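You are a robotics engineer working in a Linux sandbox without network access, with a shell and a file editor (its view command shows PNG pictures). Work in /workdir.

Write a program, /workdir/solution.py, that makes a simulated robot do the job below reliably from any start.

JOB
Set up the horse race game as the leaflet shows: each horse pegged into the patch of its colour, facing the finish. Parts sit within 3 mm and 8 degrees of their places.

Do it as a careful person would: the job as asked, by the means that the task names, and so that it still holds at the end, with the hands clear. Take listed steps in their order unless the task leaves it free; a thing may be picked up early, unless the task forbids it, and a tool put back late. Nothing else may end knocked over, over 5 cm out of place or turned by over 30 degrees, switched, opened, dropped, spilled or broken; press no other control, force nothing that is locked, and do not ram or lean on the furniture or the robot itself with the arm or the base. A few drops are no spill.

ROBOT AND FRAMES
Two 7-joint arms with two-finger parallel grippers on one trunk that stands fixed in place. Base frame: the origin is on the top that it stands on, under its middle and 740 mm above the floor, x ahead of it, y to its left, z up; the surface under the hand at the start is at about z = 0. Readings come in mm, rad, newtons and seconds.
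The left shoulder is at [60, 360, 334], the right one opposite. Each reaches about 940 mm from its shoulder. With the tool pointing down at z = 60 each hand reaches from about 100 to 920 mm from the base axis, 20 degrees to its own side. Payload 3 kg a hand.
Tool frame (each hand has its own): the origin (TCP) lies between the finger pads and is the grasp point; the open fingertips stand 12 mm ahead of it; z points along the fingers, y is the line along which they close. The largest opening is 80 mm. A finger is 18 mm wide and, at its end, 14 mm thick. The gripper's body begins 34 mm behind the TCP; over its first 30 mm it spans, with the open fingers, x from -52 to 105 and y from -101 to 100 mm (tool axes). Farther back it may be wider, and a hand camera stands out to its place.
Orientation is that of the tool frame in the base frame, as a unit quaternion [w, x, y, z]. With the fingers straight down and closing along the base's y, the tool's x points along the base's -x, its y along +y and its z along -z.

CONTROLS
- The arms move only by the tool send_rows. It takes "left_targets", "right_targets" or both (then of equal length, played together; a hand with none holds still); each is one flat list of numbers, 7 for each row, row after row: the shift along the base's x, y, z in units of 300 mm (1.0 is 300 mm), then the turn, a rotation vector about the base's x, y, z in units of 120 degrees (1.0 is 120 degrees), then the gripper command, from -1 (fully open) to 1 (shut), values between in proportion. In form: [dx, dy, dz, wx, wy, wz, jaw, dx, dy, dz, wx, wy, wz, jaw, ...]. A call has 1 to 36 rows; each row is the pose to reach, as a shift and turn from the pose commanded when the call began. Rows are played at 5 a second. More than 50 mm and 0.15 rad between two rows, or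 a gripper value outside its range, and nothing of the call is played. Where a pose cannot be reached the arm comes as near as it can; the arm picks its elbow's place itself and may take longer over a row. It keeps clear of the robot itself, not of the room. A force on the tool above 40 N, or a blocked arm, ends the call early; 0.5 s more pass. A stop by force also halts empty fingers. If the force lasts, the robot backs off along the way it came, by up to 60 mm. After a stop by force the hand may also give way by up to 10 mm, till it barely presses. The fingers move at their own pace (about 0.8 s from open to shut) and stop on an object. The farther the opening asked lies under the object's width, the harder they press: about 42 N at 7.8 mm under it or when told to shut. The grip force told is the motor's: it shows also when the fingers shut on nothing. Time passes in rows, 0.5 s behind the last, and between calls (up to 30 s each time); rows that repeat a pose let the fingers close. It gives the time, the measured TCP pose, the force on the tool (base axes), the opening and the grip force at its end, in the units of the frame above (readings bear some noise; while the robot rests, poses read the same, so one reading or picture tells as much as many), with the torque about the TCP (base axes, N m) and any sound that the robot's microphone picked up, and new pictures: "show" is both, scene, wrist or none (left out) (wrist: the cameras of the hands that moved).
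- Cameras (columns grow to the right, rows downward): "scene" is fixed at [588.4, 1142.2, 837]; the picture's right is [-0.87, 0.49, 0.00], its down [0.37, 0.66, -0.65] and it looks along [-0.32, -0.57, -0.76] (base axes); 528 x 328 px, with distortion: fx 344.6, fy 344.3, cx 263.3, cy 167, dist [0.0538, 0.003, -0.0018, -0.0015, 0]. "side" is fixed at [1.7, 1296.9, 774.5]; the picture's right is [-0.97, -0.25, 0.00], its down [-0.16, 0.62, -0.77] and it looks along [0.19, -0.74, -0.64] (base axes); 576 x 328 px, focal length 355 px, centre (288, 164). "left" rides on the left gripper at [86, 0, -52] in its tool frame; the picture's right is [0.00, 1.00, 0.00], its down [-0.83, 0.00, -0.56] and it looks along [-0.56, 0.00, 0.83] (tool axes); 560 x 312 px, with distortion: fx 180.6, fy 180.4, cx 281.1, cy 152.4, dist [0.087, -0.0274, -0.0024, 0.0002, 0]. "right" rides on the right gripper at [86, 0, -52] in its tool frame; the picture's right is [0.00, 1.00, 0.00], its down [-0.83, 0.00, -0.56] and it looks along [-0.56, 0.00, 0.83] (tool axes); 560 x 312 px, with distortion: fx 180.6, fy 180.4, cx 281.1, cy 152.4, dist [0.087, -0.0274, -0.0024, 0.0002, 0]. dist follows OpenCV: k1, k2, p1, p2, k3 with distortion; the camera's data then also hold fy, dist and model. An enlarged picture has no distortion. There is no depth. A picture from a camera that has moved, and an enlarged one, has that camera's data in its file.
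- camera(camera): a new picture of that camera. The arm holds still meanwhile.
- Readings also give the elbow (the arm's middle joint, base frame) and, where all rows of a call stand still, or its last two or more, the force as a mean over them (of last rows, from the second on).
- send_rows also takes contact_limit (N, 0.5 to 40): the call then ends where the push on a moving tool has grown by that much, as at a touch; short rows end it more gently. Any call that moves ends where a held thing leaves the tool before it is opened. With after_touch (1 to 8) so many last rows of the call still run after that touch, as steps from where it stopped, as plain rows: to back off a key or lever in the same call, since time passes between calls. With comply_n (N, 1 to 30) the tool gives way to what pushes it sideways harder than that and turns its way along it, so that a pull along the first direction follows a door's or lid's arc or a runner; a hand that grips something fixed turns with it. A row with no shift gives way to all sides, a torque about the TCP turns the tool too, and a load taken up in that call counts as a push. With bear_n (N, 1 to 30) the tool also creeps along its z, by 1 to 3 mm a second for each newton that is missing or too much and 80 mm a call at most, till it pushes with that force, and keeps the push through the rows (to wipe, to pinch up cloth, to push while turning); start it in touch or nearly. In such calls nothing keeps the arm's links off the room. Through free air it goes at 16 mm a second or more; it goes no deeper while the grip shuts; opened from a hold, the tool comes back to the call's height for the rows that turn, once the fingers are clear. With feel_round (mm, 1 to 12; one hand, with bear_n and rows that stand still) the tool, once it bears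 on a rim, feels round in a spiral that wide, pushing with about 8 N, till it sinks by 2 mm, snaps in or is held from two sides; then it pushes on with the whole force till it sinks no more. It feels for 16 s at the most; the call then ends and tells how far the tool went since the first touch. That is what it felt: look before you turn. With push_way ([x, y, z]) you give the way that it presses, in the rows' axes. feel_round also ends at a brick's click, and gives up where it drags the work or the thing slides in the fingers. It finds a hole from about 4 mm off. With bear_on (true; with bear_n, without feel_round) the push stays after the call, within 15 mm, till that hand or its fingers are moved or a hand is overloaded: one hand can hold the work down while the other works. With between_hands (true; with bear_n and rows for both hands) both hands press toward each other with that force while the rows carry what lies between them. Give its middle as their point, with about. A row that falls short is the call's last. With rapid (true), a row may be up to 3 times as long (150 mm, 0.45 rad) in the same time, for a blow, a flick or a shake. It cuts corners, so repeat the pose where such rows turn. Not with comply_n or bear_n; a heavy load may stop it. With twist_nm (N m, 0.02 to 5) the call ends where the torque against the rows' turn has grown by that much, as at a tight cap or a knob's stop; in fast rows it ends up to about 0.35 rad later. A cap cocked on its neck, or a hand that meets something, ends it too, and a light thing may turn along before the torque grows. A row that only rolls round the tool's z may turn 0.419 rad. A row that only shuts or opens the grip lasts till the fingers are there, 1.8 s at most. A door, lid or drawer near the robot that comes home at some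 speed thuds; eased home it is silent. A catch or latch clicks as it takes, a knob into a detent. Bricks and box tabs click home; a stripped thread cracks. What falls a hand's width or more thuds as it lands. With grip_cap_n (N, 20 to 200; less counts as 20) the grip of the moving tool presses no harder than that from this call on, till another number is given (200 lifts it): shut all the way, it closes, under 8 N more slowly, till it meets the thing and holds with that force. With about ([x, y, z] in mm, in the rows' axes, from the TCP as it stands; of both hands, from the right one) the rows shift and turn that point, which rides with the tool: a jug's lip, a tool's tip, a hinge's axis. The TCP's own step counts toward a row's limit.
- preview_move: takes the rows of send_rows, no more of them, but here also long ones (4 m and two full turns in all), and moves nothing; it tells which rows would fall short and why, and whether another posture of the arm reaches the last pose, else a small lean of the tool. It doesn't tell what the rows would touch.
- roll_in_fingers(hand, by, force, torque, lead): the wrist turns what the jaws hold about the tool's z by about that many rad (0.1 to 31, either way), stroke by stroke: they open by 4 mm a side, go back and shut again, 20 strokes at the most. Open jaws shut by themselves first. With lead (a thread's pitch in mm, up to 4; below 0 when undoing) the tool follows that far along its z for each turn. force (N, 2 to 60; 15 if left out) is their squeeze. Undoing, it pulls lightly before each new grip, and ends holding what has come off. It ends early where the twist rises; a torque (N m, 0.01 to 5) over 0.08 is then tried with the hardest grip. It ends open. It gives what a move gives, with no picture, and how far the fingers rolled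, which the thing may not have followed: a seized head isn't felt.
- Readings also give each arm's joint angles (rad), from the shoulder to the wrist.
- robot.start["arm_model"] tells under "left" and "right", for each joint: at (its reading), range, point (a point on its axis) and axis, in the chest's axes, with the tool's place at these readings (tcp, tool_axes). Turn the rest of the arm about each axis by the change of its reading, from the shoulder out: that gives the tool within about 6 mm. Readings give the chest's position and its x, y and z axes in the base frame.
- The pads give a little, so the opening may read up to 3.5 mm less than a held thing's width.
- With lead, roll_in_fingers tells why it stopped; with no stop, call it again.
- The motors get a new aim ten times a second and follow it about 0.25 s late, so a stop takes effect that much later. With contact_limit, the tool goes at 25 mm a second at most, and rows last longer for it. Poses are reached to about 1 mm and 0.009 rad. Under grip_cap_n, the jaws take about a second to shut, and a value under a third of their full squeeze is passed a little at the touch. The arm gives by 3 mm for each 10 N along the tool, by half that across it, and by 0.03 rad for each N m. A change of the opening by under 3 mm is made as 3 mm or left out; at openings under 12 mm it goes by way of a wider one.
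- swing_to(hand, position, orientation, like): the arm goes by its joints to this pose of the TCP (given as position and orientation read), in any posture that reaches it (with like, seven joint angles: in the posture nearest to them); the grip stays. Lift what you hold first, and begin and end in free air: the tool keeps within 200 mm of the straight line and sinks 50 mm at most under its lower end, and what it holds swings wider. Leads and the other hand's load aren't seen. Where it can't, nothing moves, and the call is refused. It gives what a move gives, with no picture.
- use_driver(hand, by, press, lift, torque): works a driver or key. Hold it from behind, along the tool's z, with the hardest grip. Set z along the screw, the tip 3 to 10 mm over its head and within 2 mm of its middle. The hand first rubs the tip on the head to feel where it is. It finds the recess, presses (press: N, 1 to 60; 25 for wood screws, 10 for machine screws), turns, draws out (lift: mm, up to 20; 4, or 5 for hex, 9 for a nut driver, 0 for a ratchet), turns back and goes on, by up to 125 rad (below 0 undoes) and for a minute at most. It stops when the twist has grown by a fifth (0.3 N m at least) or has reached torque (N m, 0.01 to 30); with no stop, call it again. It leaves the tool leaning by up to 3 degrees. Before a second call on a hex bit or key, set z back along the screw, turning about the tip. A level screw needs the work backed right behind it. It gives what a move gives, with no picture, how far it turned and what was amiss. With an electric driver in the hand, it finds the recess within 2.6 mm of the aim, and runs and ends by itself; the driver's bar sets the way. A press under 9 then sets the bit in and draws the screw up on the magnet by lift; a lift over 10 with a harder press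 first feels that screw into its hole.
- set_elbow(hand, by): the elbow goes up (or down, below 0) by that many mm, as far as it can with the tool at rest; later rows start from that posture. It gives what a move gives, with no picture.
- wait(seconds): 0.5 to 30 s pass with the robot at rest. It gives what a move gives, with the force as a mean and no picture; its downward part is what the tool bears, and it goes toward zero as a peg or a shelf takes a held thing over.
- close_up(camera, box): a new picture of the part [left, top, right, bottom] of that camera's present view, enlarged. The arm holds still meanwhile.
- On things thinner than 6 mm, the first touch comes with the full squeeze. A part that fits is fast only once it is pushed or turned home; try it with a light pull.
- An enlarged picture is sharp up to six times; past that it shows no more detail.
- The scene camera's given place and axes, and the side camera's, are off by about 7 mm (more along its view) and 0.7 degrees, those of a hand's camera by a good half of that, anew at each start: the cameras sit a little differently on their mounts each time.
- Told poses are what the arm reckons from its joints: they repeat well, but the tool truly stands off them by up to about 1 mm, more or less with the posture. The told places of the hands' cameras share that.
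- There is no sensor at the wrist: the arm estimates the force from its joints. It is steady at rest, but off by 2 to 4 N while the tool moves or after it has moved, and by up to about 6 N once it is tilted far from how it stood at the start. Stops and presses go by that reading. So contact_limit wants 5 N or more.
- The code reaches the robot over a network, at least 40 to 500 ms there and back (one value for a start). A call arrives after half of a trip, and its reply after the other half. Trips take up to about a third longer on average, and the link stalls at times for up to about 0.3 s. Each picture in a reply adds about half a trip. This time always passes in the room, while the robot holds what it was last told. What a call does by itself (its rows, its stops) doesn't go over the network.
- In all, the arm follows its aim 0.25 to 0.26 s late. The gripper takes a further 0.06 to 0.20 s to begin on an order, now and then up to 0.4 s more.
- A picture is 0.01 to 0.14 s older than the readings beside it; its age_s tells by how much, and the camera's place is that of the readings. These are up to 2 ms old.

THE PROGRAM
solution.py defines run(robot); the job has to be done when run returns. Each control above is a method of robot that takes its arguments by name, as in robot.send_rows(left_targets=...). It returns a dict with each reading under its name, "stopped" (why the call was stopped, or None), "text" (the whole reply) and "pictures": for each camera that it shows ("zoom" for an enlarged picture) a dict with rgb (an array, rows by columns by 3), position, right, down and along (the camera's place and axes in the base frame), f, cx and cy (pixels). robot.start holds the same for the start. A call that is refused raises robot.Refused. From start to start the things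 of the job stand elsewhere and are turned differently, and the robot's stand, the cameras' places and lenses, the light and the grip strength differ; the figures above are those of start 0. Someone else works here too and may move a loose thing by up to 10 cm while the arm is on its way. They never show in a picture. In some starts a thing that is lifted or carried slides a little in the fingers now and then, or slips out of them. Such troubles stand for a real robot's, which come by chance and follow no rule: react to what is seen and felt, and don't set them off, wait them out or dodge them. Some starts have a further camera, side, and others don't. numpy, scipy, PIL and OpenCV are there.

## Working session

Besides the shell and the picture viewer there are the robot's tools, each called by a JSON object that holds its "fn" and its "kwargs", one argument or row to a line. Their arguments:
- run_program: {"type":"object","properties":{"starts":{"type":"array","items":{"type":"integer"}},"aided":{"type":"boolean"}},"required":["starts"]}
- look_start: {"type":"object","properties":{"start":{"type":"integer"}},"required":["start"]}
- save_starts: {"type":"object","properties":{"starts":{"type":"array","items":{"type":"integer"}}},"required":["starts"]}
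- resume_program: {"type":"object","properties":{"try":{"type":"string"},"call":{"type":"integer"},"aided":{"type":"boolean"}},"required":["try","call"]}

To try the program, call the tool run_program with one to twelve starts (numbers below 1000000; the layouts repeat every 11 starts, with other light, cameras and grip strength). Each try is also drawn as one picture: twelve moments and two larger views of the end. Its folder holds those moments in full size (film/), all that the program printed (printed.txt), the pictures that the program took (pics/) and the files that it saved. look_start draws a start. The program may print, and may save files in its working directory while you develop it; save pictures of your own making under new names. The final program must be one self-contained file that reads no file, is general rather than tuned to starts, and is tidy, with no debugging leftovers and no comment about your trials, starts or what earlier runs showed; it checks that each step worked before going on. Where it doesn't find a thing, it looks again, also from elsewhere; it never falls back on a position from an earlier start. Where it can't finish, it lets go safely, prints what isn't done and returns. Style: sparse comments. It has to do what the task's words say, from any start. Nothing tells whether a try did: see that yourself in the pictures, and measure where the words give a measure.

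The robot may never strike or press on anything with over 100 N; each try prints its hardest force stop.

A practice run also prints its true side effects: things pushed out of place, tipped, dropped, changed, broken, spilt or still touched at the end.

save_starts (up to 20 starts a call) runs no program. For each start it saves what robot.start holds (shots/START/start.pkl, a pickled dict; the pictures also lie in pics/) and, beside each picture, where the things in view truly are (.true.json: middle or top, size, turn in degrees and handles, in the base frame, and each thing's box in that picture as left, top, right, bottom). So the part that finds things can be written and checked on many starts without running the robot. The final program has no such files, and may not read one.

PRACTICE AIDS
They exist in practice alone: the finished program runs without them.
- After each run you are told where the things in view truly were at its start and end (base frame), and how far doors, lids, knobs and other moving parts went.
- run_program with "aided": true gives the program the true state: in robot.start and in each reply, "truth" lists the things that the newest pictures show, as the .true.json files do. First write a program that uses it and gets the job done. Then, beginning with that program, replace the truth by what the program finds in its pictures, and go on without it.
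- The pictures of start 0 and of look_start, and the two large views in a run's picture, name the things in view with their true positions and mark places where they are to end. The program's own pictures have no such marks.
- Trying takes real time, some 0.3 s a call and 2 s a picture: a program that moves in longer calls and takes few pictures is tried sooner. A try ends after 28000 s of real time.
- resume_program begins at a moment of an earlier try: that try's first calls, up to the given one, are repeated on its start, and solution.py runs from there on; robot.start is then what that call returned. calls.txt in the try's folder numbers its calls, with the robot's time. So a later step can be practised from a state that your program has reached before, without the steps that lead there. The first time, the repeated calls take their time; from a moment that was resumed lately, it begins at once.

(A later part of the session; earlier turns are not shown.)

View /workdir/dev/g.png

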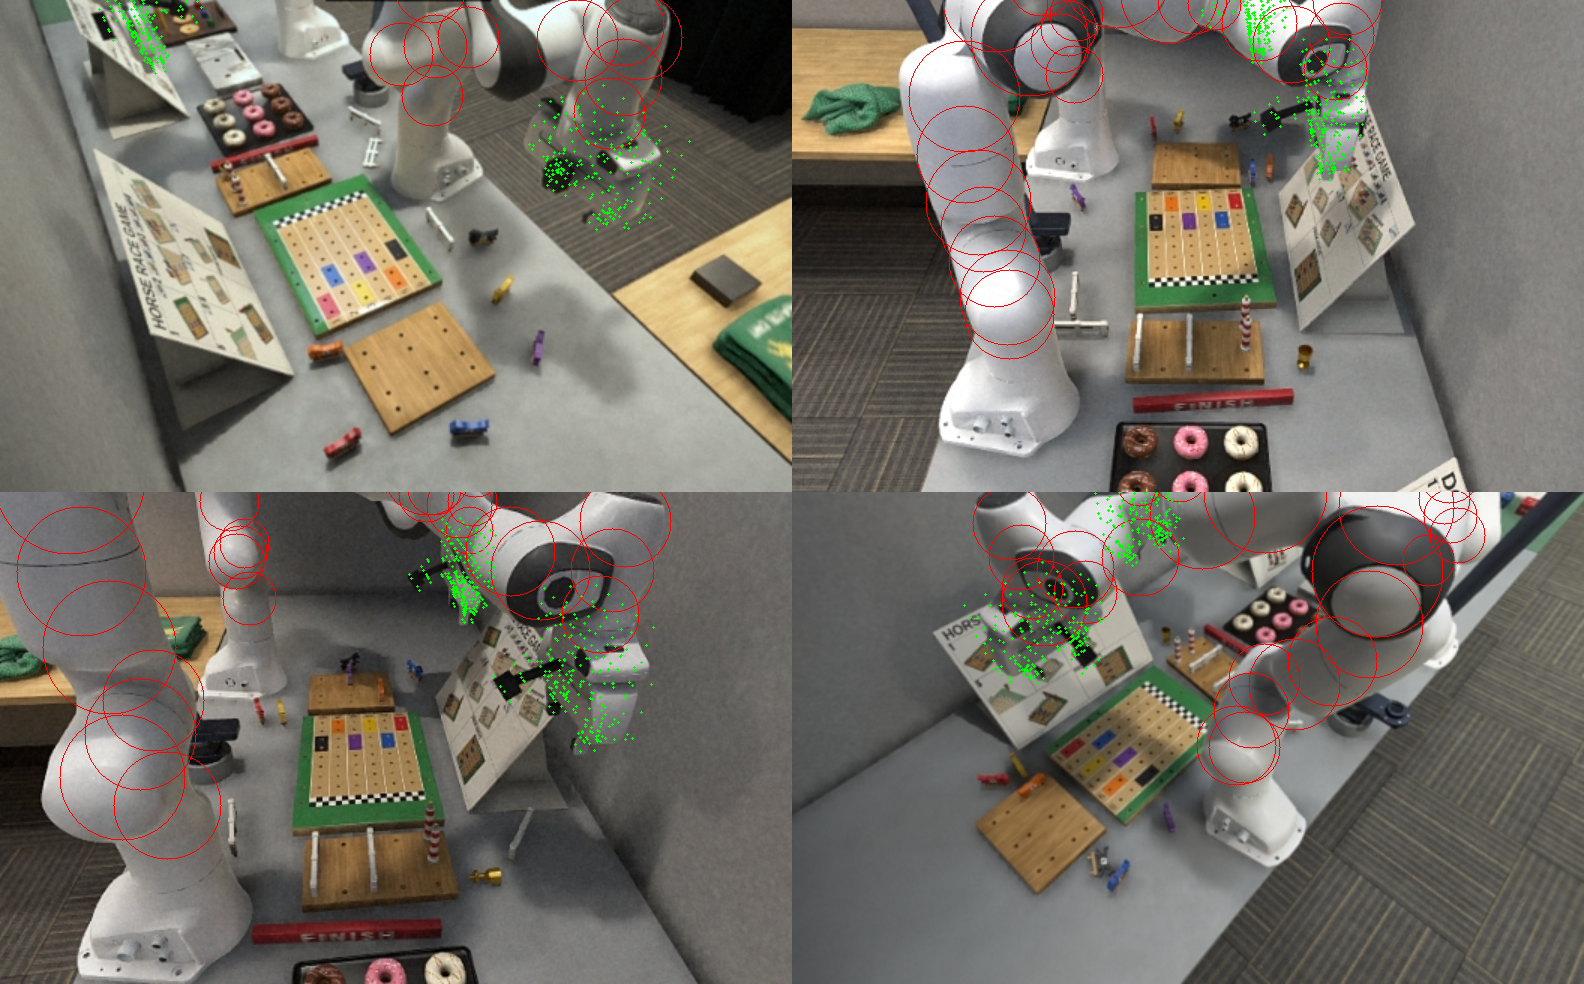

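```bash
cd /workdir; ls; ls src dev runs shots; cat src/a_geometry.py; cat src/c_kinematics.py
```

```text
dev
pics
runs
shots
solution.py
src
start0
dev:
base.py
boardfit.py
e1.py
e2.py
e3.py
e4.py
e5.py
e6.py
g.png
g1.png
g2.png
g3.png
grid.py
kin.py
listtruth.py
m_left.png
m_scene.png
mont.py
t_kin.py
util.py

runs:
002_start1
003_start2
004_start2
005_start2
006_start2
007_start10
008_start10
009_start10

shots:
0
1
10
2
3
4
5
6
7
8
9

src:
a_geometry.py
c_kinematics.py
"""Sets up the horse race game: horses, fences, cup, posts and beam, in the leaflet's order."""
import itertools
from collections import namedtuple

import cv2
import numpy as np
from scipy.optimize import least_squares
from scipy.spatial.transform import Rotation

# ---------------------------------------------------------------- geometry (mm, 4x4 poses)

EYE = np.eye(4)


def unit(v):
    v = np.asarray(v, float)
    return v / np.maximum(np.linalg.norm(v, axis=-1, keepdims=True), 1e-9)


def pose(R=np.eye(3), p=(0, 0, 0)):
    T = np.eye(4)
    T[:3, :3], T[:3, 3] = R, p
    return T


def shift(x=0.0, y=0.0, z=0.0):
    return pose(p=(x, y, z))


def turn(axis, degrees):
    return pose(Rotation.from_euler(axis, degrees, degrees=True).as_matrix())


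def twist(v):
    return pose(Rotation.from_rotvec(v[3:]).as_matrix(), v[:3])


def untwist(T):
    return np.r_[T[:3, 3], Rotation.from_matrix(T[:3, :3]).as_rotvec()]


def inv(T):
    return np.linalg.inv(T)


def apply(T, X):
    return X @ np.swapaxes(T[..., :3, :3], -1, -2) + (T[..., None, :3, 3] if T.ndim > 2 else T[:3, 3])


def frame(y, z, p):
    return pose(np.column_stack([np.cross(y, z), y, z]), p)


def heading(v):
    return np.degrees(np.arctan2(v[1], v[0]))


def angle(a, b):
    return np.degrees(np.arccos(np.clip(unit(a) @ unit(b), -1, 1)))


def lattice(*axes):
    return np.stack(np.meshgrid(*axes, indexing="ij"), -1).reshape(-1, len(axes)).astype(float)


def span(lo, hi, step):
    return np.linspace(lo, hi, max(2, int(np.ceil((hi - lo) / step)) + 1))


class Box:
    def __init__(self, lo, hi, T=EYE):
        lo, hi = np.array(lo, float), np.array(hi, float)
        self.T, self.half = T @ shift(*(lo + hi) / 2), (hi - lo) / 2

    def at(self, T):
        return Box(-self.half, self.half, T @ self.T)

    def local(self, X):
        return (X - self.T[:3, 3]) @ self.T[:3, :3]

    def distance(self, X):
        d = np.abs(self.local(X)) - self.half
        return np.linalg.norm(np.maximum(d, 0), axis=-1) + np.minimum(d.max(-1), 0)

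    def hides(self, X, eye):
        start = self.local(eye)
        ray = self.local(X) - start + 1e-9
        a, b = (-self.half - start) / ray, (self.half - start) / ray
        enter, leave = np.minimum(a, b).max(-1), np.maximum(a, b).min(-1)
        return (enter < leave) & (enter < 0.995) & (leave > 0)

    def skin(self, step):
        X = lattice(*(span(-h, h, step) for h in self.half))
        return apply(self.T, X[(np.abs(X) > self.half - 1e-6).any(1)])


# ---------------------------------------------------------------- arm and hand shapes

LINKS = [(0, 0, 0), (0, 0, -90), (0, 316, 90), (82.5, 0, 90), (-82.5, 384, -90), (0, 0, 90), (88, 207, 90)]
JOINT_SIGNS = {"left": [-1, 1, -1, -1, -1, -1, -1], "right": [1, 1, 1, -1, 1, -1, 1]}
JOINT_ZEROS = np.array([0, 0, 0, 0, 0, np.pi, np.pi])
SWIVELS = np.radians([0, 180] + [s * a for a in (3, 7, 12, 19, 28, 40, 55, 70, 88, 108, 130, 155) for s in (1, -1)])
# Balls round the links: frame, centre, radius.
BALLS = np.array([
    (0, 0, 0, -105, 66), (1, 0, 0, 0, 62), (1, 0, 0, 72, 62), (1, 0, 0, -72, 62),
    (2, 0, 0, -215, 66), (2, 0, 0, -145, 58), (2, 15, 0, -75, 62),
    (3, 0, 0, 55, 60), (3, 0, 0, -55, 60), (4, 0, 0, -290, 62), (4, 0, 0, -215, 58),
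    (4, 0, 45, -150, 45), (4, 0, 85, -85, 38), (4, 0, 78, 0, 56), (5, 0, 0, 0, 55),
    (6, 0, 0, -250, 50), (6, 0, 0, -200, 48), (6, 0, 0, -150, 48)], float)
FOREARM, WRIST = 9, 13
PALM = [Box((-20, -102, -110), (21, 102, -40)), Box((-17, -96, -42), (17, 96, -34)),
        Box((-53, -17, -85), (-20, 17, -45)), Box((-14, -13, -28), (14, 13, 1), shift(86, 0, -52) @ turn("y", -34)),
        Box((20, -6, -98), (80, 6, -68)), Box((-36, -50, -152), (36, 92, -110))]
DOWNWARD = turn("y", 180)


def fingers(width):
    w = width / 2
    halves = [((-9, w, -6), (9, w + 15, 12)), ((-10, w + 9, -15), (10, w + 21, -6)),
              ((-11, w + 10, -34), (11, w + 27, -15))]
    return [Box(lo, hi, turn("z", a)) for lo, hi in halves for a in (0, 180)]


PALM_POINTS = np.vstack([b.skin(s) for b, s in zip(PALM, (13, 9, 16, 14, 20, 30))])
PALM_CORNERS = np.vstack([b.skin(36) for b in PALM])


def hand_points(width, fine=True):
    if fine:
        return np.vstack([PALM_POINTS] + [b.skin(6.5) for b in fingers(width)])
    return np.vstack([PALM_CORNERS] + [b.skin(20) for b in fingers(width)])


def dot(a, b):
    return (a * b).sum(-1)


class Chain:
    """Forward and inverse kinematics of one arm, in the joint angles that the robot tells."""

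    def __init__(self, start, side):
        model = start["arm_model"][side]
        self.shoulder = np.array(start["chest position"]) + model["point"][0]
        self.low, self.high = np.array(model["range"]).T
        self.signs = np.array(JOINT_SIGNS[side])

    def frames(self, q):
        q = np.atleast_2d(q) * self.signs + JOINT_ZEROS
        T, out = shift(*self.shoulder), []
        for (a, d, alpha), t in zip(LINKS, q.T):
            Z = np.tile(shift(z=d), (len(t), 1, 1))
            Z[:, 0, 0], Z[:, 0, 1], Z[:, 1, 0], Z[:, 1, 1] = np.cos(t), -np.sin(t), np.sin(t), np.cos(t)
            ca, sa = np.cos(np.radians(alpha)), np.sin(np.radians(alpha))
            T = T @ np.array([[1, 0, 0, a], [0, ca, -sa, 0], [0, sa, ca, 0], [0, 0, 0, 1]]) @ Z
            out.append(T)
        return np.stack(out, 1)

    def balls(self, frames):
        F = frames[:, BALLS[:, 0].astype(int)]
        return (F[..., :3, :3] @ BALLS[:, 1:4, None])[..., 0] + F[..., :3, 3]

    def postures(self, T):
        """All sampled postures for tool poses T (n, 4, 4): (n, k, 7), nan where there is none."""
        x7, y7, z7, p = (T[:, None, :3, i] for i in range(4))
        out = (p - 207 * z7 - self.shoulder) * [1, 1, 0]
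        out = unit(out) + [0, 0, -1] * dot(unit(out), z7)[..., None]
        q7 = np.arctan2(-dot(out, y7), dot(out, x7)) + np.tile(SWIVELS, 4)
        bend, flip = (np.repeat(s, len(SWIVELS)) for s in ([1, -1, 1, -1], [1, 1, -1, -1]))
        cos, sin = (lambda a: np.cos(a)[..., None]), (lambda a: np.sin(a)[..., None])
        x6, y6 = x7 * cos(q7) - y7 * sin(q7), -z7
        D = self.shoulder - (p - 207 * z7 - 88 * x6)
        upper, lower, lean = np.hypot(82.5, 316), np.hypot(82.5, 384), np.arctan2(384, -82.5)
        with np.errstate(invalid="ignore"):
            inner = np.arccos((upper ** 2 + lower ** 2 - dot(D, D)) / (2 * upper * lower))
            q4 = inner - lean - np.arctan2(316, -82.5)
            across, along = upper * np.cos(lean - inner) + 82.5, upper * np.sin(lean - inner) - 384
            dx, dy = dot(D, x6), dot(D, y6)
            q6 = np.arctan2(dx, dy) + bend * np.arccos(along / np.hypot(dx, dy))
            z5, x5 = x6 * sin(q6) + y6 * cos(q6), x6 * cos(q6) - y6 * sin(q6)
            x4 = (D - along[..., None] * z5) / across[..., None]
            q5 = np.arctan2(-dot(x5, np.cross(x4, z5)), dot(x5, x4))
            x3, z3 = x4 * cos(q4) - z5 * sin(q4), x4 * sin(q4) + z5 * cos(q4)
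            q2, q1 = flip * np.arccos(z3[..., 2]), np.arctan2(flip * z3[..., 1], flip * z3[..., 0])
            c1, s1 = np.cos(q1), np.sin(q1)
            q3 = np.arctan2(x3[..., 1] * c1 - x3[..., 0] * s1,
                            (x3[..., 0] * c1 + x3[..., 1] * s1) * np.cos(q2) - x3[..., 2] * np.sin(q2))
            q = (np.stack([q1, q2, q3, q4, q5, q6, q7], -1) - JOINT_ZEROS) * self.signs
            q = (q - self.low) % (2 * np.pi) + self.low
            q[~(self.slack(q) > 0.03).all(-1)] = np.nan
        return q

    def slack(self, q):
        return np.minimum(q - self.low, self.high - q)

    def strain(self, q):
        """How awkward postures are; infinite for none."""
        near_end = np.maximum(0, 1 - self.slack(q) / [.4, .3, .4, .2, .4, .3, .35]) ** 2
        stretched = np.maximum(0, 1.05 - q[..., 3]) ** 2 * 12
        cost = 2 * near_end.sum(-1) + stretched + q ** 2 @ [.05, .1, .5, 0, .3, 0, 0]
        return np.where(np.isnan(cost), np.inf, cost)
```

```bash
cd /workdir; cat dev/base.py; cat dev/boardfit.py; cat dev/util.py; cat dev/grid.py; cat dev/listtruth.py
```

```text
import numpy as np, pickle, cv2
from scipy.spatial.transform import Rotation as Rot

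def qmat(q): return Rot.from_quat([q[1],q[2],q[3],q[0]]).as_matrix()
def matq(R):
    q=Rot.from_matrix(R).as_quat(); return [float(q[3]),float(q[0]),float(q[1]),float(q[2])]
def rz(a): return Rot.from_euler('z',a,degrees=True).as_matrix()
def ry(a): return Rot.from_euler('y',a,degrees=True).as_matrix()
def rx(a): return Rot.from_euler('x',a,degrees=True).as_matrix()
DOWN=np.diag([-1.,1.,-1.])
class Arm:
    def __init__(s,robot,side):
        s.robot=robot; s.side=side; s.jaw=-1.; s.take(robot.start)
    def take(s,r):
        s.r=r; s.p=np.array(r[s.side+'_position'],float); s.R=qmat(r[s.side+'_orientation']); return r
    def rows(s,p,R,jaw,step=45,turn=0.14,hold=0):
        d=np.array(p,float)-s.p; w=Rot.from_matrix(R@s.R.T).as_rotvec()
        n=max(1,int(np.ceil(max(np.linalg.norm(d)/step,np.linalg.norm(w)/turn))))
        rows=[list(d*k/n/300)+list(w*k/n/np.radians(120))+[jaw] for k in range(1,n+1)]
        return rows+[rows[-1]]*hold
    def go(s,p=None,R=None,width=None,step=45,hold=0,**kw):
        p=s.p if p is None else p; R=s.R if R is None else R
        if width is not None: s.jaw=float(np.clip(1-width/40,-1,1))
        while True:
            rows=s.rows(p,R,s.jaw,step,hold=hold)
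            r=s.take(s.robot.send_rows(**{s.side+'_targets':[float(v) for row in rows[:36] for v in row]},**kw))
            if len(rows)<=36 or r['stopped']: return r
    def zoom(s,box): return s.robot.close_up(camera=s.side,box=[float(b) for b in box])['pictures']['zoom']
def project(c,P):
    d=np.atleast_2d(P)-c['position']; z=d@c['along']; x=d@c['right']/z; y=d@c['down']/z
    if c.get('dist') is not None:
        k1,k2,p1,p2,k3=c['dist']; r2=x*x+y*y; g=1+r2*(k1+r2*(k2+r2*k3))
        x,y=x*g+2*p1*x*y+p2*(r2+2*x*x),y*g+p1*(r2+2*y*y)+2*p2*x*y
    return np.stack([c['f']*x+c['cx'],c.get('fy',c['f'])*y+c['cy']],-1)
CAM_T=np.array([86.,0,-52]); CAM_A=np.array([-0.5624,0,0.8268])
def cam_of(arm,c0,p0,R0):
    c=dict(c0); M=arm.R@R0.T
    c['position']=arm.p+M@(c0['position']-p0)
    for k in('right','down','along'): c[k]=M@c0[k]
    return c
class Eye:
    def __init__(s,arm):
        s.arm=arm; st=arm.robot.start; s.c0=st['pictures'][arm.side]; s.p0=np.array(st[arm.side+'_position']); s.R0=qmat(st[arm.side+'_orientation'])
    def cam(s): return cam_of(s.arm,s.c0,s.p0,s.R0)
    def shot(s,P,half):
        c=s.cam(); u,v=project(c,np.array(P,float))[0]; d=(np.array(P)-c['position'])@c['along']
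        h=max(26,half*c['f']/d); w=h*560/312
        u=np.clip(u,w,560-w); v=np.clip(v,h,312-h)
        return s.arm.zoom([u-w,v-h,u+w,v+h])
    def view(s,P,dist,az,elev,off=12,**kw):
        # camera looks at P along azimuth az, elev below horizontal; P sits off degrees above the axis
        R=rz(az)@ry(elev+off-55.78)@DOWN
        d=rz(az)@np.array([np.cos(np.radians(elev)),0,-np.sin(np.radians(elev))])
        p=np.array(P)-d*dist-R@CAM_T
        return s.arm.go(p,R,**kw)
import sys,glob; sys.path.insert(0,'/workdir/dev')
from util import load,rect,gridimg,gam
exec(open('/workdir/src/a_geometry.py').read())
np.set_printoptions(precision=3,suppress=True,linewidth=200)
def camT(c):
    return pose(Rotation.from_matrix(np.column_stack([c['right'],c['down'],c['along']])).as_matrix(),c['position'])
def proj(c,T,X):
    d=apply(inv(T),X); return d[:,:2]/d[:,2:]*c['f']+[c['cx'],c['cy']]
P=dict(x0=-148,pitch=32,r=3.6,lw=.75,pl=28,pw=14,c0=104,c1=116,c2=128)
def model():
    E=[]
    def seg(a,b,tag,sign):
        a,b=np.array(a,float),np.array(b,float); n=max(2,int(np.linalg.norm(b-a)/2)); t=unit(b-a)
        for s in (np.arange(n)+.5)/n: E.append((a+(b-a)*s,np.array([t[1],-t[0]]),tag,sign))
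    for i,y in enumerate(range(-108,109,36)):
        seg((-175,y-P['lw']),(100,y-P['lw']),f'line{y}-',1); seg((-175,y+P['lw']),(100,y+P['lw']),f'line{y}+',-1)
    for k,(x,y) in enumerate([(-132,90),(-68,54),(-132,18),(-68,-18),(-132,-54),(-68,-90)]):
        for s in(-1,1):
            seg((x-24,y+s*P['pw']),(x+24,y+s*P['pw']),f'patch{k}y{s}',0); seg((x+s*P['pl'],y+10),(x+s*P['pl'],y-10),f'patch{k}x{s}',0)
    for j in range(18):
        y=-108+12*j
        for k in('c0','c1','c2'): seg((P[k],y+10),(P[k],y+2),k,0)
        if j: 
            seg((106,y),(114,y),'cy',0); seg((118,y),(126,y),'cy',0)
    holes=[(-148+32*i,y) for i in range(8) for y in range(-90,91,36)]+[(x,y) for x in(-152,-56,-24,72,116) for y in(-122,122)]+[(158,18)]
    for h in holes:
        for a in np.arange(16)*np.pi/8:
            n=np.array([np.cos(a),np.sin(a)]); E.append((h+P['r']*n,n,f'hole{h}',0))
    return np.array([[*e[0],0] for e in E]),np.array([[*e[1],0] for e in E]),np.array([e[2] for e in E]),np.array([e[3] for e in E])
X,N,TAG,SG=model()
def measure(c,T,sig):
    im=cv2.GaussianBlur(c['rgb'].astype(np.float32),(0,0),.6)
    gx=cv2.Sobel(im,-1,1,0)/8; gy=cv2.Sobel(im,-1,0,1)/8
    uv=proj(c,T,X); t=unit(proj(c,T,X+np.cross(N,[0,0,1])*.1)-uv); n=np.stack([t[:,1],-t[:,0]],1); dn=proj(c,T,X+N)-uv; sc=(dn*n).sum(1); n*=np.sign(sc)[:,None]; sc=abs(sc)
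    ok=(uv>3).all(1)&(uv<[556,308]).all(1)
    s=np.arange(-int(3*sig)-2,int(3*sig)+3)*1.; q=(uv[:,None]+s[None,:,None]*n[:,None]).astype(np.float32)
    g=cv2.remap(gx,q[...,0],q[...,1],1)*n[:,None,:1]+cv2.remap(gy,q[...,0],q[...,1],1)*n[:,None,1:]
    r=np.linalg.norm(g,axis=2); r=np.where(SG[:,None]!=0,np.maximum(0,-SG[:,None]*g.sum(2)/1.7),r)
    a,b,cc=r[:,:-2],r[:,1:-1],r[:,2:]; pk=(b>a)&(b>=cc); off=s[1:-1]+.5*(a-cc)/np.minimum(a-2*b+cc,-1e-6)
    w=pk*b**2/(b**2+64)*np.exp(-np.where(pk,off,0)**2/2/sig**2)*ok[:,None]; W=w.sum(1)
    return uv,n,(w*np.where(pk,off,0)).sum(1)/(W+1e-9),W**2/(W**2+.1),sc
def fit(c,T):
    for sig in (10,10,6,6,4,4,2,2,1,1,1,.7,.7):
        uv,n,r,w,sc=measure(c,T,sig)
        J=np.stack([((proj(c,twist(np.eye(6)[k]*e)@T,X)-uv)*n).sum(1)/e for k,e in enumerate([.01]*3+[1e-5]*3)],1)
        d=np.linalg.solve((J.T*w)@J+np.diag([1,1,1,1e5,1e5,1e5])*sig**2*.3,(J.T*w)@r); T=twist(d)@T
    return T,measure(c,T,1.2)
if __name__=='__main__':
    B=shift(318,-27,22)@turn('z',-90); D='/workdir/runs/009_start10/pics/'; res={}
    for side,ids in (('left',[3,8,11,13,16,18,21,4]),('right',[25,29,32,34,37,39,42,26])):
        M=EYE; rows=[]
        for i in ids:
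            c=load(D+f'{i:03d}_zoom'); T0=inv(B)@camT(c); T,(uv,n,r,w,sc)=fit(c,T0@M)
            if i in(3,25): M=inv(T0)@T
            rows.append((camT(c),T)); print(side,i,untwist(inv(T0)@T)*[1,1,1,57.3,57.3,57.3],'rms',np.sqrt((w*r*r).sum()/w.sum()),w.sum().round())
            for t in np.unique(TAG):
                m=(TAG==t)&(w>.5)&(sc>1.2)
                if m.sum()>7: res.setdefault(t,[]).append((N[m,:2],r[m]/sc[m]))
        def f(v):
            Bv=B@twist(v[6:]); return np.concatenate([(apply(Tc@twist(v[:6]),p)-apply(Bv@T,p)).ravel() for Tc,T in rows[:-1] for p in [np.array([[0,0,100],[60,0,200],[-60,0,200],[0,50,200.]])]])
        o=least_squares(f,np.zeros(12)); print('mount',o.x[:6]*[1,1,1,57.3,57.3,57.3],'board',o.x[6:]*[1,1,1,57.3,57.3,57.3]); print(o.fun.reshape(-1,4,3).mean(1))
    for t,v in res.items():
        n=np.vstack([a for a,b in v]); r=np.concatenate([b for a,b in v])
        if t.startswith('hole'):
            h=eval(t[4:]); s=np.linalg.lstsq(np.c_[n,np.ones(len(n))],r,rcond=None)[0]
            if abs(h[1])>100 or h[1]==18 or h[0]==-148: print(t,s,len(r))
        else: print(t,np.median(r).round(2),n[0],len(r),end='; ')
import json,cv2,numpy as np,sys
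sys.path.insert(0,'/workdir/dev')
from base import *
def load(path):
    path=path[:-4] if path.endswith('.png') else path
    c=json.load(open(path+'.json'))
    for k in('position','right','down','along','dist'):
        if k in c: c[k]=np.array(c[k],float)
    c['rgb']=cv2.imread(path+'.png')[...,::-1].copy(); return c
def rect(c,o,ex,ey,w,h,s):
    u,v=np.meshgrid((np.arange(int(w*s))+.5)/s-w/2,(np.arange(int(h*s))+.5)/s-h/2)
    P=np.array(o,float)+u[...,None]*np.array(ex,float)+v[...,None]*np.array(ey,float)
    q=project(c,P.reshape(-1,3)).reshape(*u.shape,2).astype(np.float32)
    return cv2.remap(c['rgb'],q[...,0],q[...,1],cv2.INTER_CUBIC)
def gridimg(im,w,h,s,o=(0,0),step=20,label=''):
    im=np.ascontiguousarray(im); ov=im.copy()
    for x in range(int(np.ceil((o[0]-w/2)/step))*step,int(o[0]+w/2)+1,step):
        u=int((x-o[0]+w/2)*s); cv2.line(ov,(u,0),(u,im.shape[0]),(0,255,255),1)
    for y in range(int(np.ceil((o[1]-h/2)/step))*step,int(o[1]+h/2)+1,step):
        v=int((y-o[1]+h/2)*s); cv2.line(ov,(0,v),(im.shape[1],v),(0,255,255),1)
    im=cv2.addWeighted(im,.75,ov,.25,0)
    for x in range(int(np.ceil((o[0]-w/2)/step))*step,int(o[0]+w/2)+1,step):
        cv2.putText(im,str(x),(int((x-o[0]+w/2)*s)-10,10),0,.33,(255,255,0))
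    for y in range(int(np.ceil((o[1]-h/2)/step))*step,int(o[1]+h/2)+1,step):
        cv2.putText(im,str(y),(0,int((y-o[1]+h/2)*s)+3),0,.33,(255,255,0))
    cv2.putText(im,label,(40,30),0,.6,(255,0,0),2)
    return im
def gam(im,g=0.65): return (255*(im/255.)**g).astype(np.uint8)
import sys,cv2,numpy as np
out=sys.argv[1]; cols=int(sys.argv[2]); rot=sys.argv[3]=='r'
ims=[cv2.imread(f) for f in sys.argv[4:]]
H=max(i.shape[0] for i in ims); W=max(i.shape[1] for i in ims)
o=[]
for f,i in zip(sys.argv[4:],ims):
    if rot: i=i[::-1,::-1]
    c=np.zeros((H,W,3),np.uint8); c[:i.shape[0],:i.shape[1]]=i
    cv2.putText(c,f.split('/')[-1][:-4],(3,14),0,0.5,(0,255,255),1); o.append(c)
while len(o)%cols: o.append(np.zeros_like(o[0]))
cv2.imwrite(out,np.vstack([np.hstack(o[i:i+cols]) for i in range(0,len(o),cols)]))
import json,glob,pickle,sys
for s in map(int,sys.argv[1:]):
    d=pickle.load(open(f'shots/{s}/start.pkl','rb'))
    print('==',s,'L',d['left_position'],'R',d['right_position'],list(d['pictures']), 'scene',d['pictures']['scene']['position'])
    seen={}
    for f in glob.glob(f'shots/{s}/pics/*.true.json'):
        for t in json.load(open(f))['things']:
            seen[(t['name'],tuple(t['centre']))]=t
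    for k,t in sorted(seen.items()):
        print('  ',t['name'],t['centre'],t['size'],t['yaw'],t['tilt'],t['foot_top_z'],{a:b for a,b in t.items() if a not in('name','centre','size','yaw','tilt','foot_top_z','box')} or '')
```

```bash
cd /workdir; python3 dev/listtruth.py 0 1 2 5 7 8 | cut -c1-170; python3 dev/grid.py dev/g.png 3 n shots/{0,1,2,5,7,8}/pics/000_scene.png; ls shots/0/pics; ls runs/005_start2/pics | head -80
```

```text
== 0 L [68.1, 780.1, 289.9] R [531.8, 84.6, 310.5] ['scene', 'right', 'left', 'side'] scene [ 588.4 1142.2  837. ]
   black horse [57.0, 604.0, 25.0] [62.0, 13.0, 50.0] -25.0 0 [0.0, 50.0] 
   blue horse [320.0, 925.0, 25.0] [62.0, 13.0, 50.0] -27.0 0 [0.0, 50.0] 
   finish beam [349.0, 103.0, 13.0] [16.0, 268.0, 26.0] -95.0 0 [0.0, 26.0] 
   little gold cup [459.0, 155.0, 35.0] [26.0, 26.0, 50.0] -90.0 0 [10.0, 60.0] 
   orange horse [459.0, 687.0, 25.0] [62.0, 13.0, 50.0] -16.0 0 [0.0, 50.0] 
   purple horse [131.0, 869.0, 25.0] [62.0, 13.0, 50.0] -136.0 0 [0.0, 50.0] 
   race track board [319.0, 469.0, 11.0] [360.0, 272.0, 22.0] -92.0 0 [0.0, 22.0] 
   red horse [503.0, 848.0, 25.0] [62.0, 13.0, 50.0] -177.0 0 [0.0, 50.0] 
   striped post [459.0, 203.0, 58.0] [18.0, 18.0, 96.0] -90.0 0 [10.0, 106.0] 
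   striped post [459.0, 251.0, 58.0] [18.0, 18.0, 96.0] -90.0 0 [10.0, 106.0] 
   vanilla ring donut [399.0, 14.0, 18.0] [54.0, 51.0, 26.0] -82.0 0 [5.0, 31.0] 
   white fence [79.0, 110.0, 20.0] [112.0, 10.0, 40.0] 110.0 0 [0.0, 40.0] 
   white fence [112.0, 222.0, 5.0] [112.0, 10.0, 40.0] 52.0 90 [0.0, 10.0] 
   white fence [122.0, 536.0, 20.0] [112.0, 10.0, 40.0] 86.0 0 [0.0, 40.0] 
   white fence [359.0, 203.0, 30.0] [112.0, 10.0, 40.0] -90.0 0 [10.0, 50.0] 
   yellow horse [109.0, 737.0, 25.0] [62.0, 13.0, 50.0] 20.0 0 [0.0, 50.0] 
== 1 L [191.9, 758.6, 311.1] R [600.8, 44.4, 277.0] ['scene', 'right', 'left', 'side'] scene [534.8 992.9 845.6]
   black horse [393.0, 682.0, 25.0] [62.0, 13.0, 50.0] 173.0 0 [0.0, 50.0] 
   blue horse [307.0, 754.0, 25.0] [62.0, 13.0, 50.0] -60.0 0 [0.0, 50.0] 
   finish beam [347.0, -110.0, 13.0] [16.0, 268.0, 26.0] -87.0 0 [0.0, 26.0] 
   little gold cup [547.0, 22.0, 25.0] [26.0, 26.0, 50.0] 60.0 0 [0.0, 50.0] 
   orange horse [464.0, 664.0, 25.0] [62.0, 13.0, 50.0] 68.0 0 [0.0, 50.0] 
   purple horse [162.0, 492.0, 25.0] [62.0, 13.0, 50.0] -148.0 0 [0.0, 50.0] 
   race game leaflet [620.0, 269.0, 133.0] [420.0, 193.0, 265.0] -89.0 0 [0.0, 265.0] 
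   race track board [361.0, 276.0, 11.0] [360.0, 272.0, 22.0] -90.0 0 [0.0, 22.0] 
   red horse [353.0, 211.0, 28.0] [62.0, 13.0, 50.0] 156.0 93 [21.0, 36.0] 
   striped post [406.0, -11.0, 58.0] [18.0, 18.0, 96.0] -92.0 0 [10.0, 106.0] 
   striped post [408.0, 37.0, 58.0] [18.0, 18.0, 96.0] -92.0 0 [10.0, 106.0] 
   white fence [123.0, -16.0, 20.0] [112.0, 10.0, 40.0] 61.0 0 [0.0, 40.0] 
   white fence [216.0, -4.0, 30.0] [112.0, 10.0, 40.0] -92.0 0 [10.0, 50.0] 
   white fence [261.0, -5.0, 30.0] [112.0, 10.0, 40.0] -92.0 0 [10.0, 50.0] 
   white fence [351.0, -9.0, 30.0] [112.0, 10.0, 40.0] -92.0 0 [10.0, 50.0] 
   yellow horse [467.0, 573.0, 25.0] [62.0, 13.0, 50.0] 84.0 0 [0.0, 50.0] 
== 2 L [395.5, 545.1, 311.6] R [529.5, 38.8, 259.8] ['scene', 'right', 'left', 'side'] scene [-225.2 -280.6  919.6]
   black horse [378.0, 653.0, 25.0] [62.0, 13.0, 50.0] -178.0 0 [0.0, 50.0] 
   blue horse [476.0, 602.0, 25.0] [62.0, 13.0, 50.0] -172.0 0 [0.0, 50.0] 
   finish beam [332.0, -210.0, 13.0] [16.0, 268.0, 26.0] -92.0 0 [0.0, 26.0] 
   little gold cup [501.0, -107.0, 12.0] [26.0, 26.0, 50.0] 93.0 87 [-8.0, 31.0] 
   orange horse [469.0, 404.0, 25.0] [62.0, 13.0, 50.0] -43.0 0 [0.0, 50.0] 
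   purple horse [111.0, 570.0, 25.0] [62.0, 13.0, 50.0] 3.0 0 [0.0, 50.0] 
   race game leaflet [608.0, 142.0, 133.0] [420.0, 193.0, 265.0] -88.0 0 [0.0, 265.0] 
   race track board [335.0, 180.0, 11.0] [360.0, 272.0, 22.0] -90.0 0 [0.0, 22.0] 
   red horse [531.0, 466.0, 25.0] [62.0, 13.0, 50.0] -77.0 0 [0.0, 50.0] 
   striped post [416.0, -108.0, 58.0] [18.0, 18.0, 96.0] -94.0 0 [10.0, 106.0] 
   striped post [419.0, -60.0, 58.0] [18.0, 18.0, 96.0] -94.0 0 [10.0, 106.0] 
   white fence [129.0, -130.0, 20.0] [112.0, 10.0, 40.0] -99.0 0 [0.0, 40.0] 
   white fence [217.0, -130.0, 30.0] [112.0, 10.0, 40.0] -54.0 0 [10.0, 50.0] 
   white fence [316.0, -101.0, 30.0] [112.0, 10.0, 40.0] -94.0 0 [10.0, 50.0] 
   white fence [361.0, -104.0, 30.0] [112.0, 10.0, 40.0] -94.0 0 [10.0, 50.0] 
   yellow horse [100.0, 173.0, 25.0] [62.0, 13.0, 50.0] -136.0 0 [0.0, 50.0] 
== 5 L [67.9, 779.9, 298.9] R [653.4, 11.0, 311.9] ['scene', 'right', 'left', 'side'] scene [ 232.8 1214.3  725.1]
   black horse [353.0, 827.0, 25.0] [62.0, 13.0, 50.0] -46.0 0 [0.0, 50.0] 
   blue horse [512.0, 700.0, 25.0] [62.0, 13.0, 50.0] 83.0 0 [0.0, 50.0] 
   finish beam [271.0, -6.0, 13.0] [16.0, 268.0, 26.0] -89.0 0 [0.0, 26.0] 
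   horse block [325.0, 680.0, 10.0] [175.0, 210.0, 20.0] -90.0 0 [0.0, 20.0] 
   little gold cup [519.0, 115.0, 25.0] [26.0, 26.0, 50.0] -154.0 0 [0.0, 50.0] 
   orange horse [63.0, 496.0, 25.0] [62.0, 13.0, 50.0] -127.0 0 [0.0, 50.0] 
   purple horse [182.0, 675.0, 6.0] [62.0, 13.0, 50.0] 164.0 93 [-1.0, 14.0] 
   race track board [343.0, 383.0, 11.0] [360.0, 272.0, 22.0] -89.0 0 [0.0, 22.0] 
   red horse [83.0, 662.0, 25.0] [62.0, 13.0, 50.0] -25.0 0 [0.0, 50.0] 
   striped post [415.0, 102.0, 58.0] [18.0, 18.0, 96.0] -90.0 0 [10.0, 106.0] 
   striped post [415.0, 150.0, 58.0] [18.0, 18.0, 96.0] -90.0 0 [10.0, 106.0] 
   white fence [216.0, 72.0, 30.0] [112.0, 10.0, 40.0] 125.0 0 [10.0, 50.0] 
   white fence [270.0, 102.0, 30.0] [112.0, 10.0, 40.0] -90.0 0 [10.0, 50.0] 
   white fence [328.0, 179.0, 20.0] [112.0, 10.0, 40.0] -179.0 0 [0.0, 40.0] 
   white fence [360.0, 102.0, 30.0] [112.0, 10.0, 40.0] -90.0 0 [10.0, 50.0] 
   yellow horse [460.0, 629.0, 25.0] [62.0, 13.0, 50.0] 163.0 0 [0.0, 50.0] 
== 7 L [401.8, 481.1, 308.3] R [584.0, 76.6, 250.3] ['scene', 'right', 'left', 'side'] scene [-155.4  756.   897.2]
   black horse [178.0, 647.0, 6.0] [62.0, 13.0, 50.0] 148.0 93 [-1.0, 14.0] 
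   blue horse [124.0, 643.0, 25.0] [62.0, 13.0, 50.0] 101.0 0 [0.0, 50.0] 
   finish beam [335.0, -4.0, 13.0] [16.0, 268.0, 26.0] -90.0 0 [0.0, 26.0] 
   little gold cup [516.0, 105.0, 25.0] [26.0, 26.0, 50.0] 85.0 0 [0.0, 50.0] 
   orange horse [400.0, 637.0, 35.0] [62.0, 13.0, 50.0] -90.0 0 [10.0, 60.0] 
   purple horse [135.0, 491.0, 25.0] [62.0, 13.0, 50.0] -30.0 0 [0.0, 50.0] 
   race game leaflet [607.0, 381.0, 133.0] [420.0, 193.0, 265.0] -94.0 0 [0.0, 265.0] 
   race track board [335.0, 380.0, 11.0] [360.0, 272.0, 22.0] -90.0 0 [0.0, 22.0] 
   red horse [480.0, 681.0, 25.0] [62.0, 13.0, 50.0] -138.0 0 [0.0, 50.0] 
   striped post [430.0, 98.0, 58.0] [18.0, 18.0, 96.0] -96.0 0 [10.0, 106.0] 
   striped post [434.0, 146.0, 58.0] [18.0, 18.0, 96.0] -96.0 0 [10.0, 106.0] 
   white fence [111.0, 142.0, 20.0] [112.0, 10.0, 40.0] 42.0 0 [0.0, 40.0] 
   white fence [240.0, 117.0, 30.0] [112.0, 10.0, 40.0] -96.0 0 [10.0, 50.0] 
   white fence [285.0, 112.0, 30.0] [112.0, 10.0, 40.0] -96.0 0 [10.0, 50.0] 
   white fence [375.0, 103.0, 30.0] [112.0, 10.0, 40.0] -96.0 0 [10.0, 50.0] 
   yellow horse [471.0, 625.0, 25.0] [62.0, 13.0, 50.0] -10.0 0 [0.0, 50.0] 
== 8 L [569.7, -17.7, 242.5] R [69.3, -779.9, 262.5] ['scene', 'right', 'left', 'side'] scene [  376.5 -1207.1   864.6]
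   black horse [544.0, -174.0, 25.0] [62.0, 13.0, 50.0] -173.0 0 [0.0, 50.0] 
   blue horse [475.0, -77.0, 25.0] [62.0, 13.0, 50.0] -66.0 0 [0.0, 50.0] 
   fence block [325.0, -798.0, 10.0] [130.0, 240.0, 20.0] -90.0 0 [0.0, 20.0] 
   finish beam [375.0, -908.0, 13.0] [16.0, 268.0, 26.0] -89.0 0 [0.0, 26.0] 
   little gold cup [469.0, -748.0, 25.0] [26.0, 26.0, 50.0] -119.0 0 [0.0, 50.0] 
   orange horse [206.0, -82.0, 25.0] [62.0, 13.0, 50.0] -10.0 0 [0.0, 50.0] 
   purple horse [138.0, -473.0, 25.0] [62.0, 13.0, 50.0] -153.0 0 [0.0, 50.0] 
   race track board [341.0, -512.0, 11.0] [360.0, 272.0, 22.0] -92.0 0 [0.0, 22.0] 
   red horse [325.0, -263.0, 35.0] [62.0, 13.0, 50.0] -90.0 0 [10.0, 60.0] 
   striped post [415.0, -798.0, 58.0] [18.0, 18.0, 96.0] -90.0 0 [10.0, 106.0] 
   striped post [415.0, -750.0, 58.0] [18.0, 18.0, 96.0] -90.0 0 [10.0, 106.0] 
   white fence [116.0, -595.0, 20.0] [112.0, 10.0, 40.0] -84.0 0 [0.0, 40.0] 
   white fence [130.0, -774.0, 20.0] [112.0, 10.0, 40.0] 31.0 0 [0.0, 40.0] 
   white fence [225.0, -798.0, 30.0] [112.0, 10.0, 40.0] -90.0 0 [10.0, 50.0] 
   white fence [270.0, -798.0, 30.0] [112.0, 10.0, 40.0] -90.0 0 [10.0, 50.0] 
   yellow horse [137.0, -238.0, 25.0] [62.0, 13.0, 50.0] 24.0 0 [0.0, 50.0] 
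000_left.json
000_left.png
000_left.true.json
000_right.json
000_right.png
000_right.true.json
000_scene.json
000_scene.png
000_scene.true.json
000_side.json
000_side.png
000_side.true.json
000_left.json
000_left.png
000_right.json
000_right.png
000_scene.json
000_scene.png
000_side.json
000_side.png
002_right.json
002_right.png
003_zoom.json
003_zoom.png
004_zoom.json
004_zoom.png
005_zoom.json
005_zoom.png
006_zoom.json
006_zoom.png
007_zoom.json
007_zoom.png
008_zoom.json
008_zoom.png
009_zoom.json
009_zoom.png
010_right.json
010_right.png
012_zoom.json
012_zoom.png
013_zoom.json
013_zoom.png
014_zoom.json
014_zoom.png
015_zoom.json
015_zoom.png
016_zoom.json
016_zoom.png
017_right.json
017_right.png
018_zoom.json
018_zoom.png
019_left.json
019_left.png
021_zoom.json
021_zoom.png
022_zoom.json
022_zoom.png
023_left.json
023_left.png
024_zoom.json
024_zoom.png
025_zoom.json
025_zoom.png
026_left.json
026_left.png
027_zoom.json
027_zoom.png
028_zoom.json
028_zoom.png
029_left.json
029_left.png
031_zoom.json
031_zoom.png
```

View /workdir/start0/pics/000_scene.png

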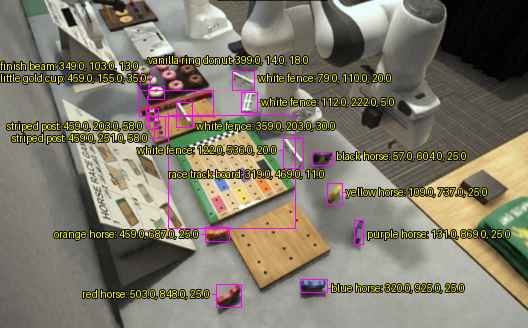

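```bash
cd /workdir; python3 dev/grid.py dev/g.png 3 r runs/005_start2/pics/{021,024,025,027,028,013,018,014,015}_zoom.png; python3 dev/grid.py dev/g1.png 3 n shots/{0,1,2,3,4,5,6,7,8,9,10}/pics/000_scene.png
```

```text
(no output)
```

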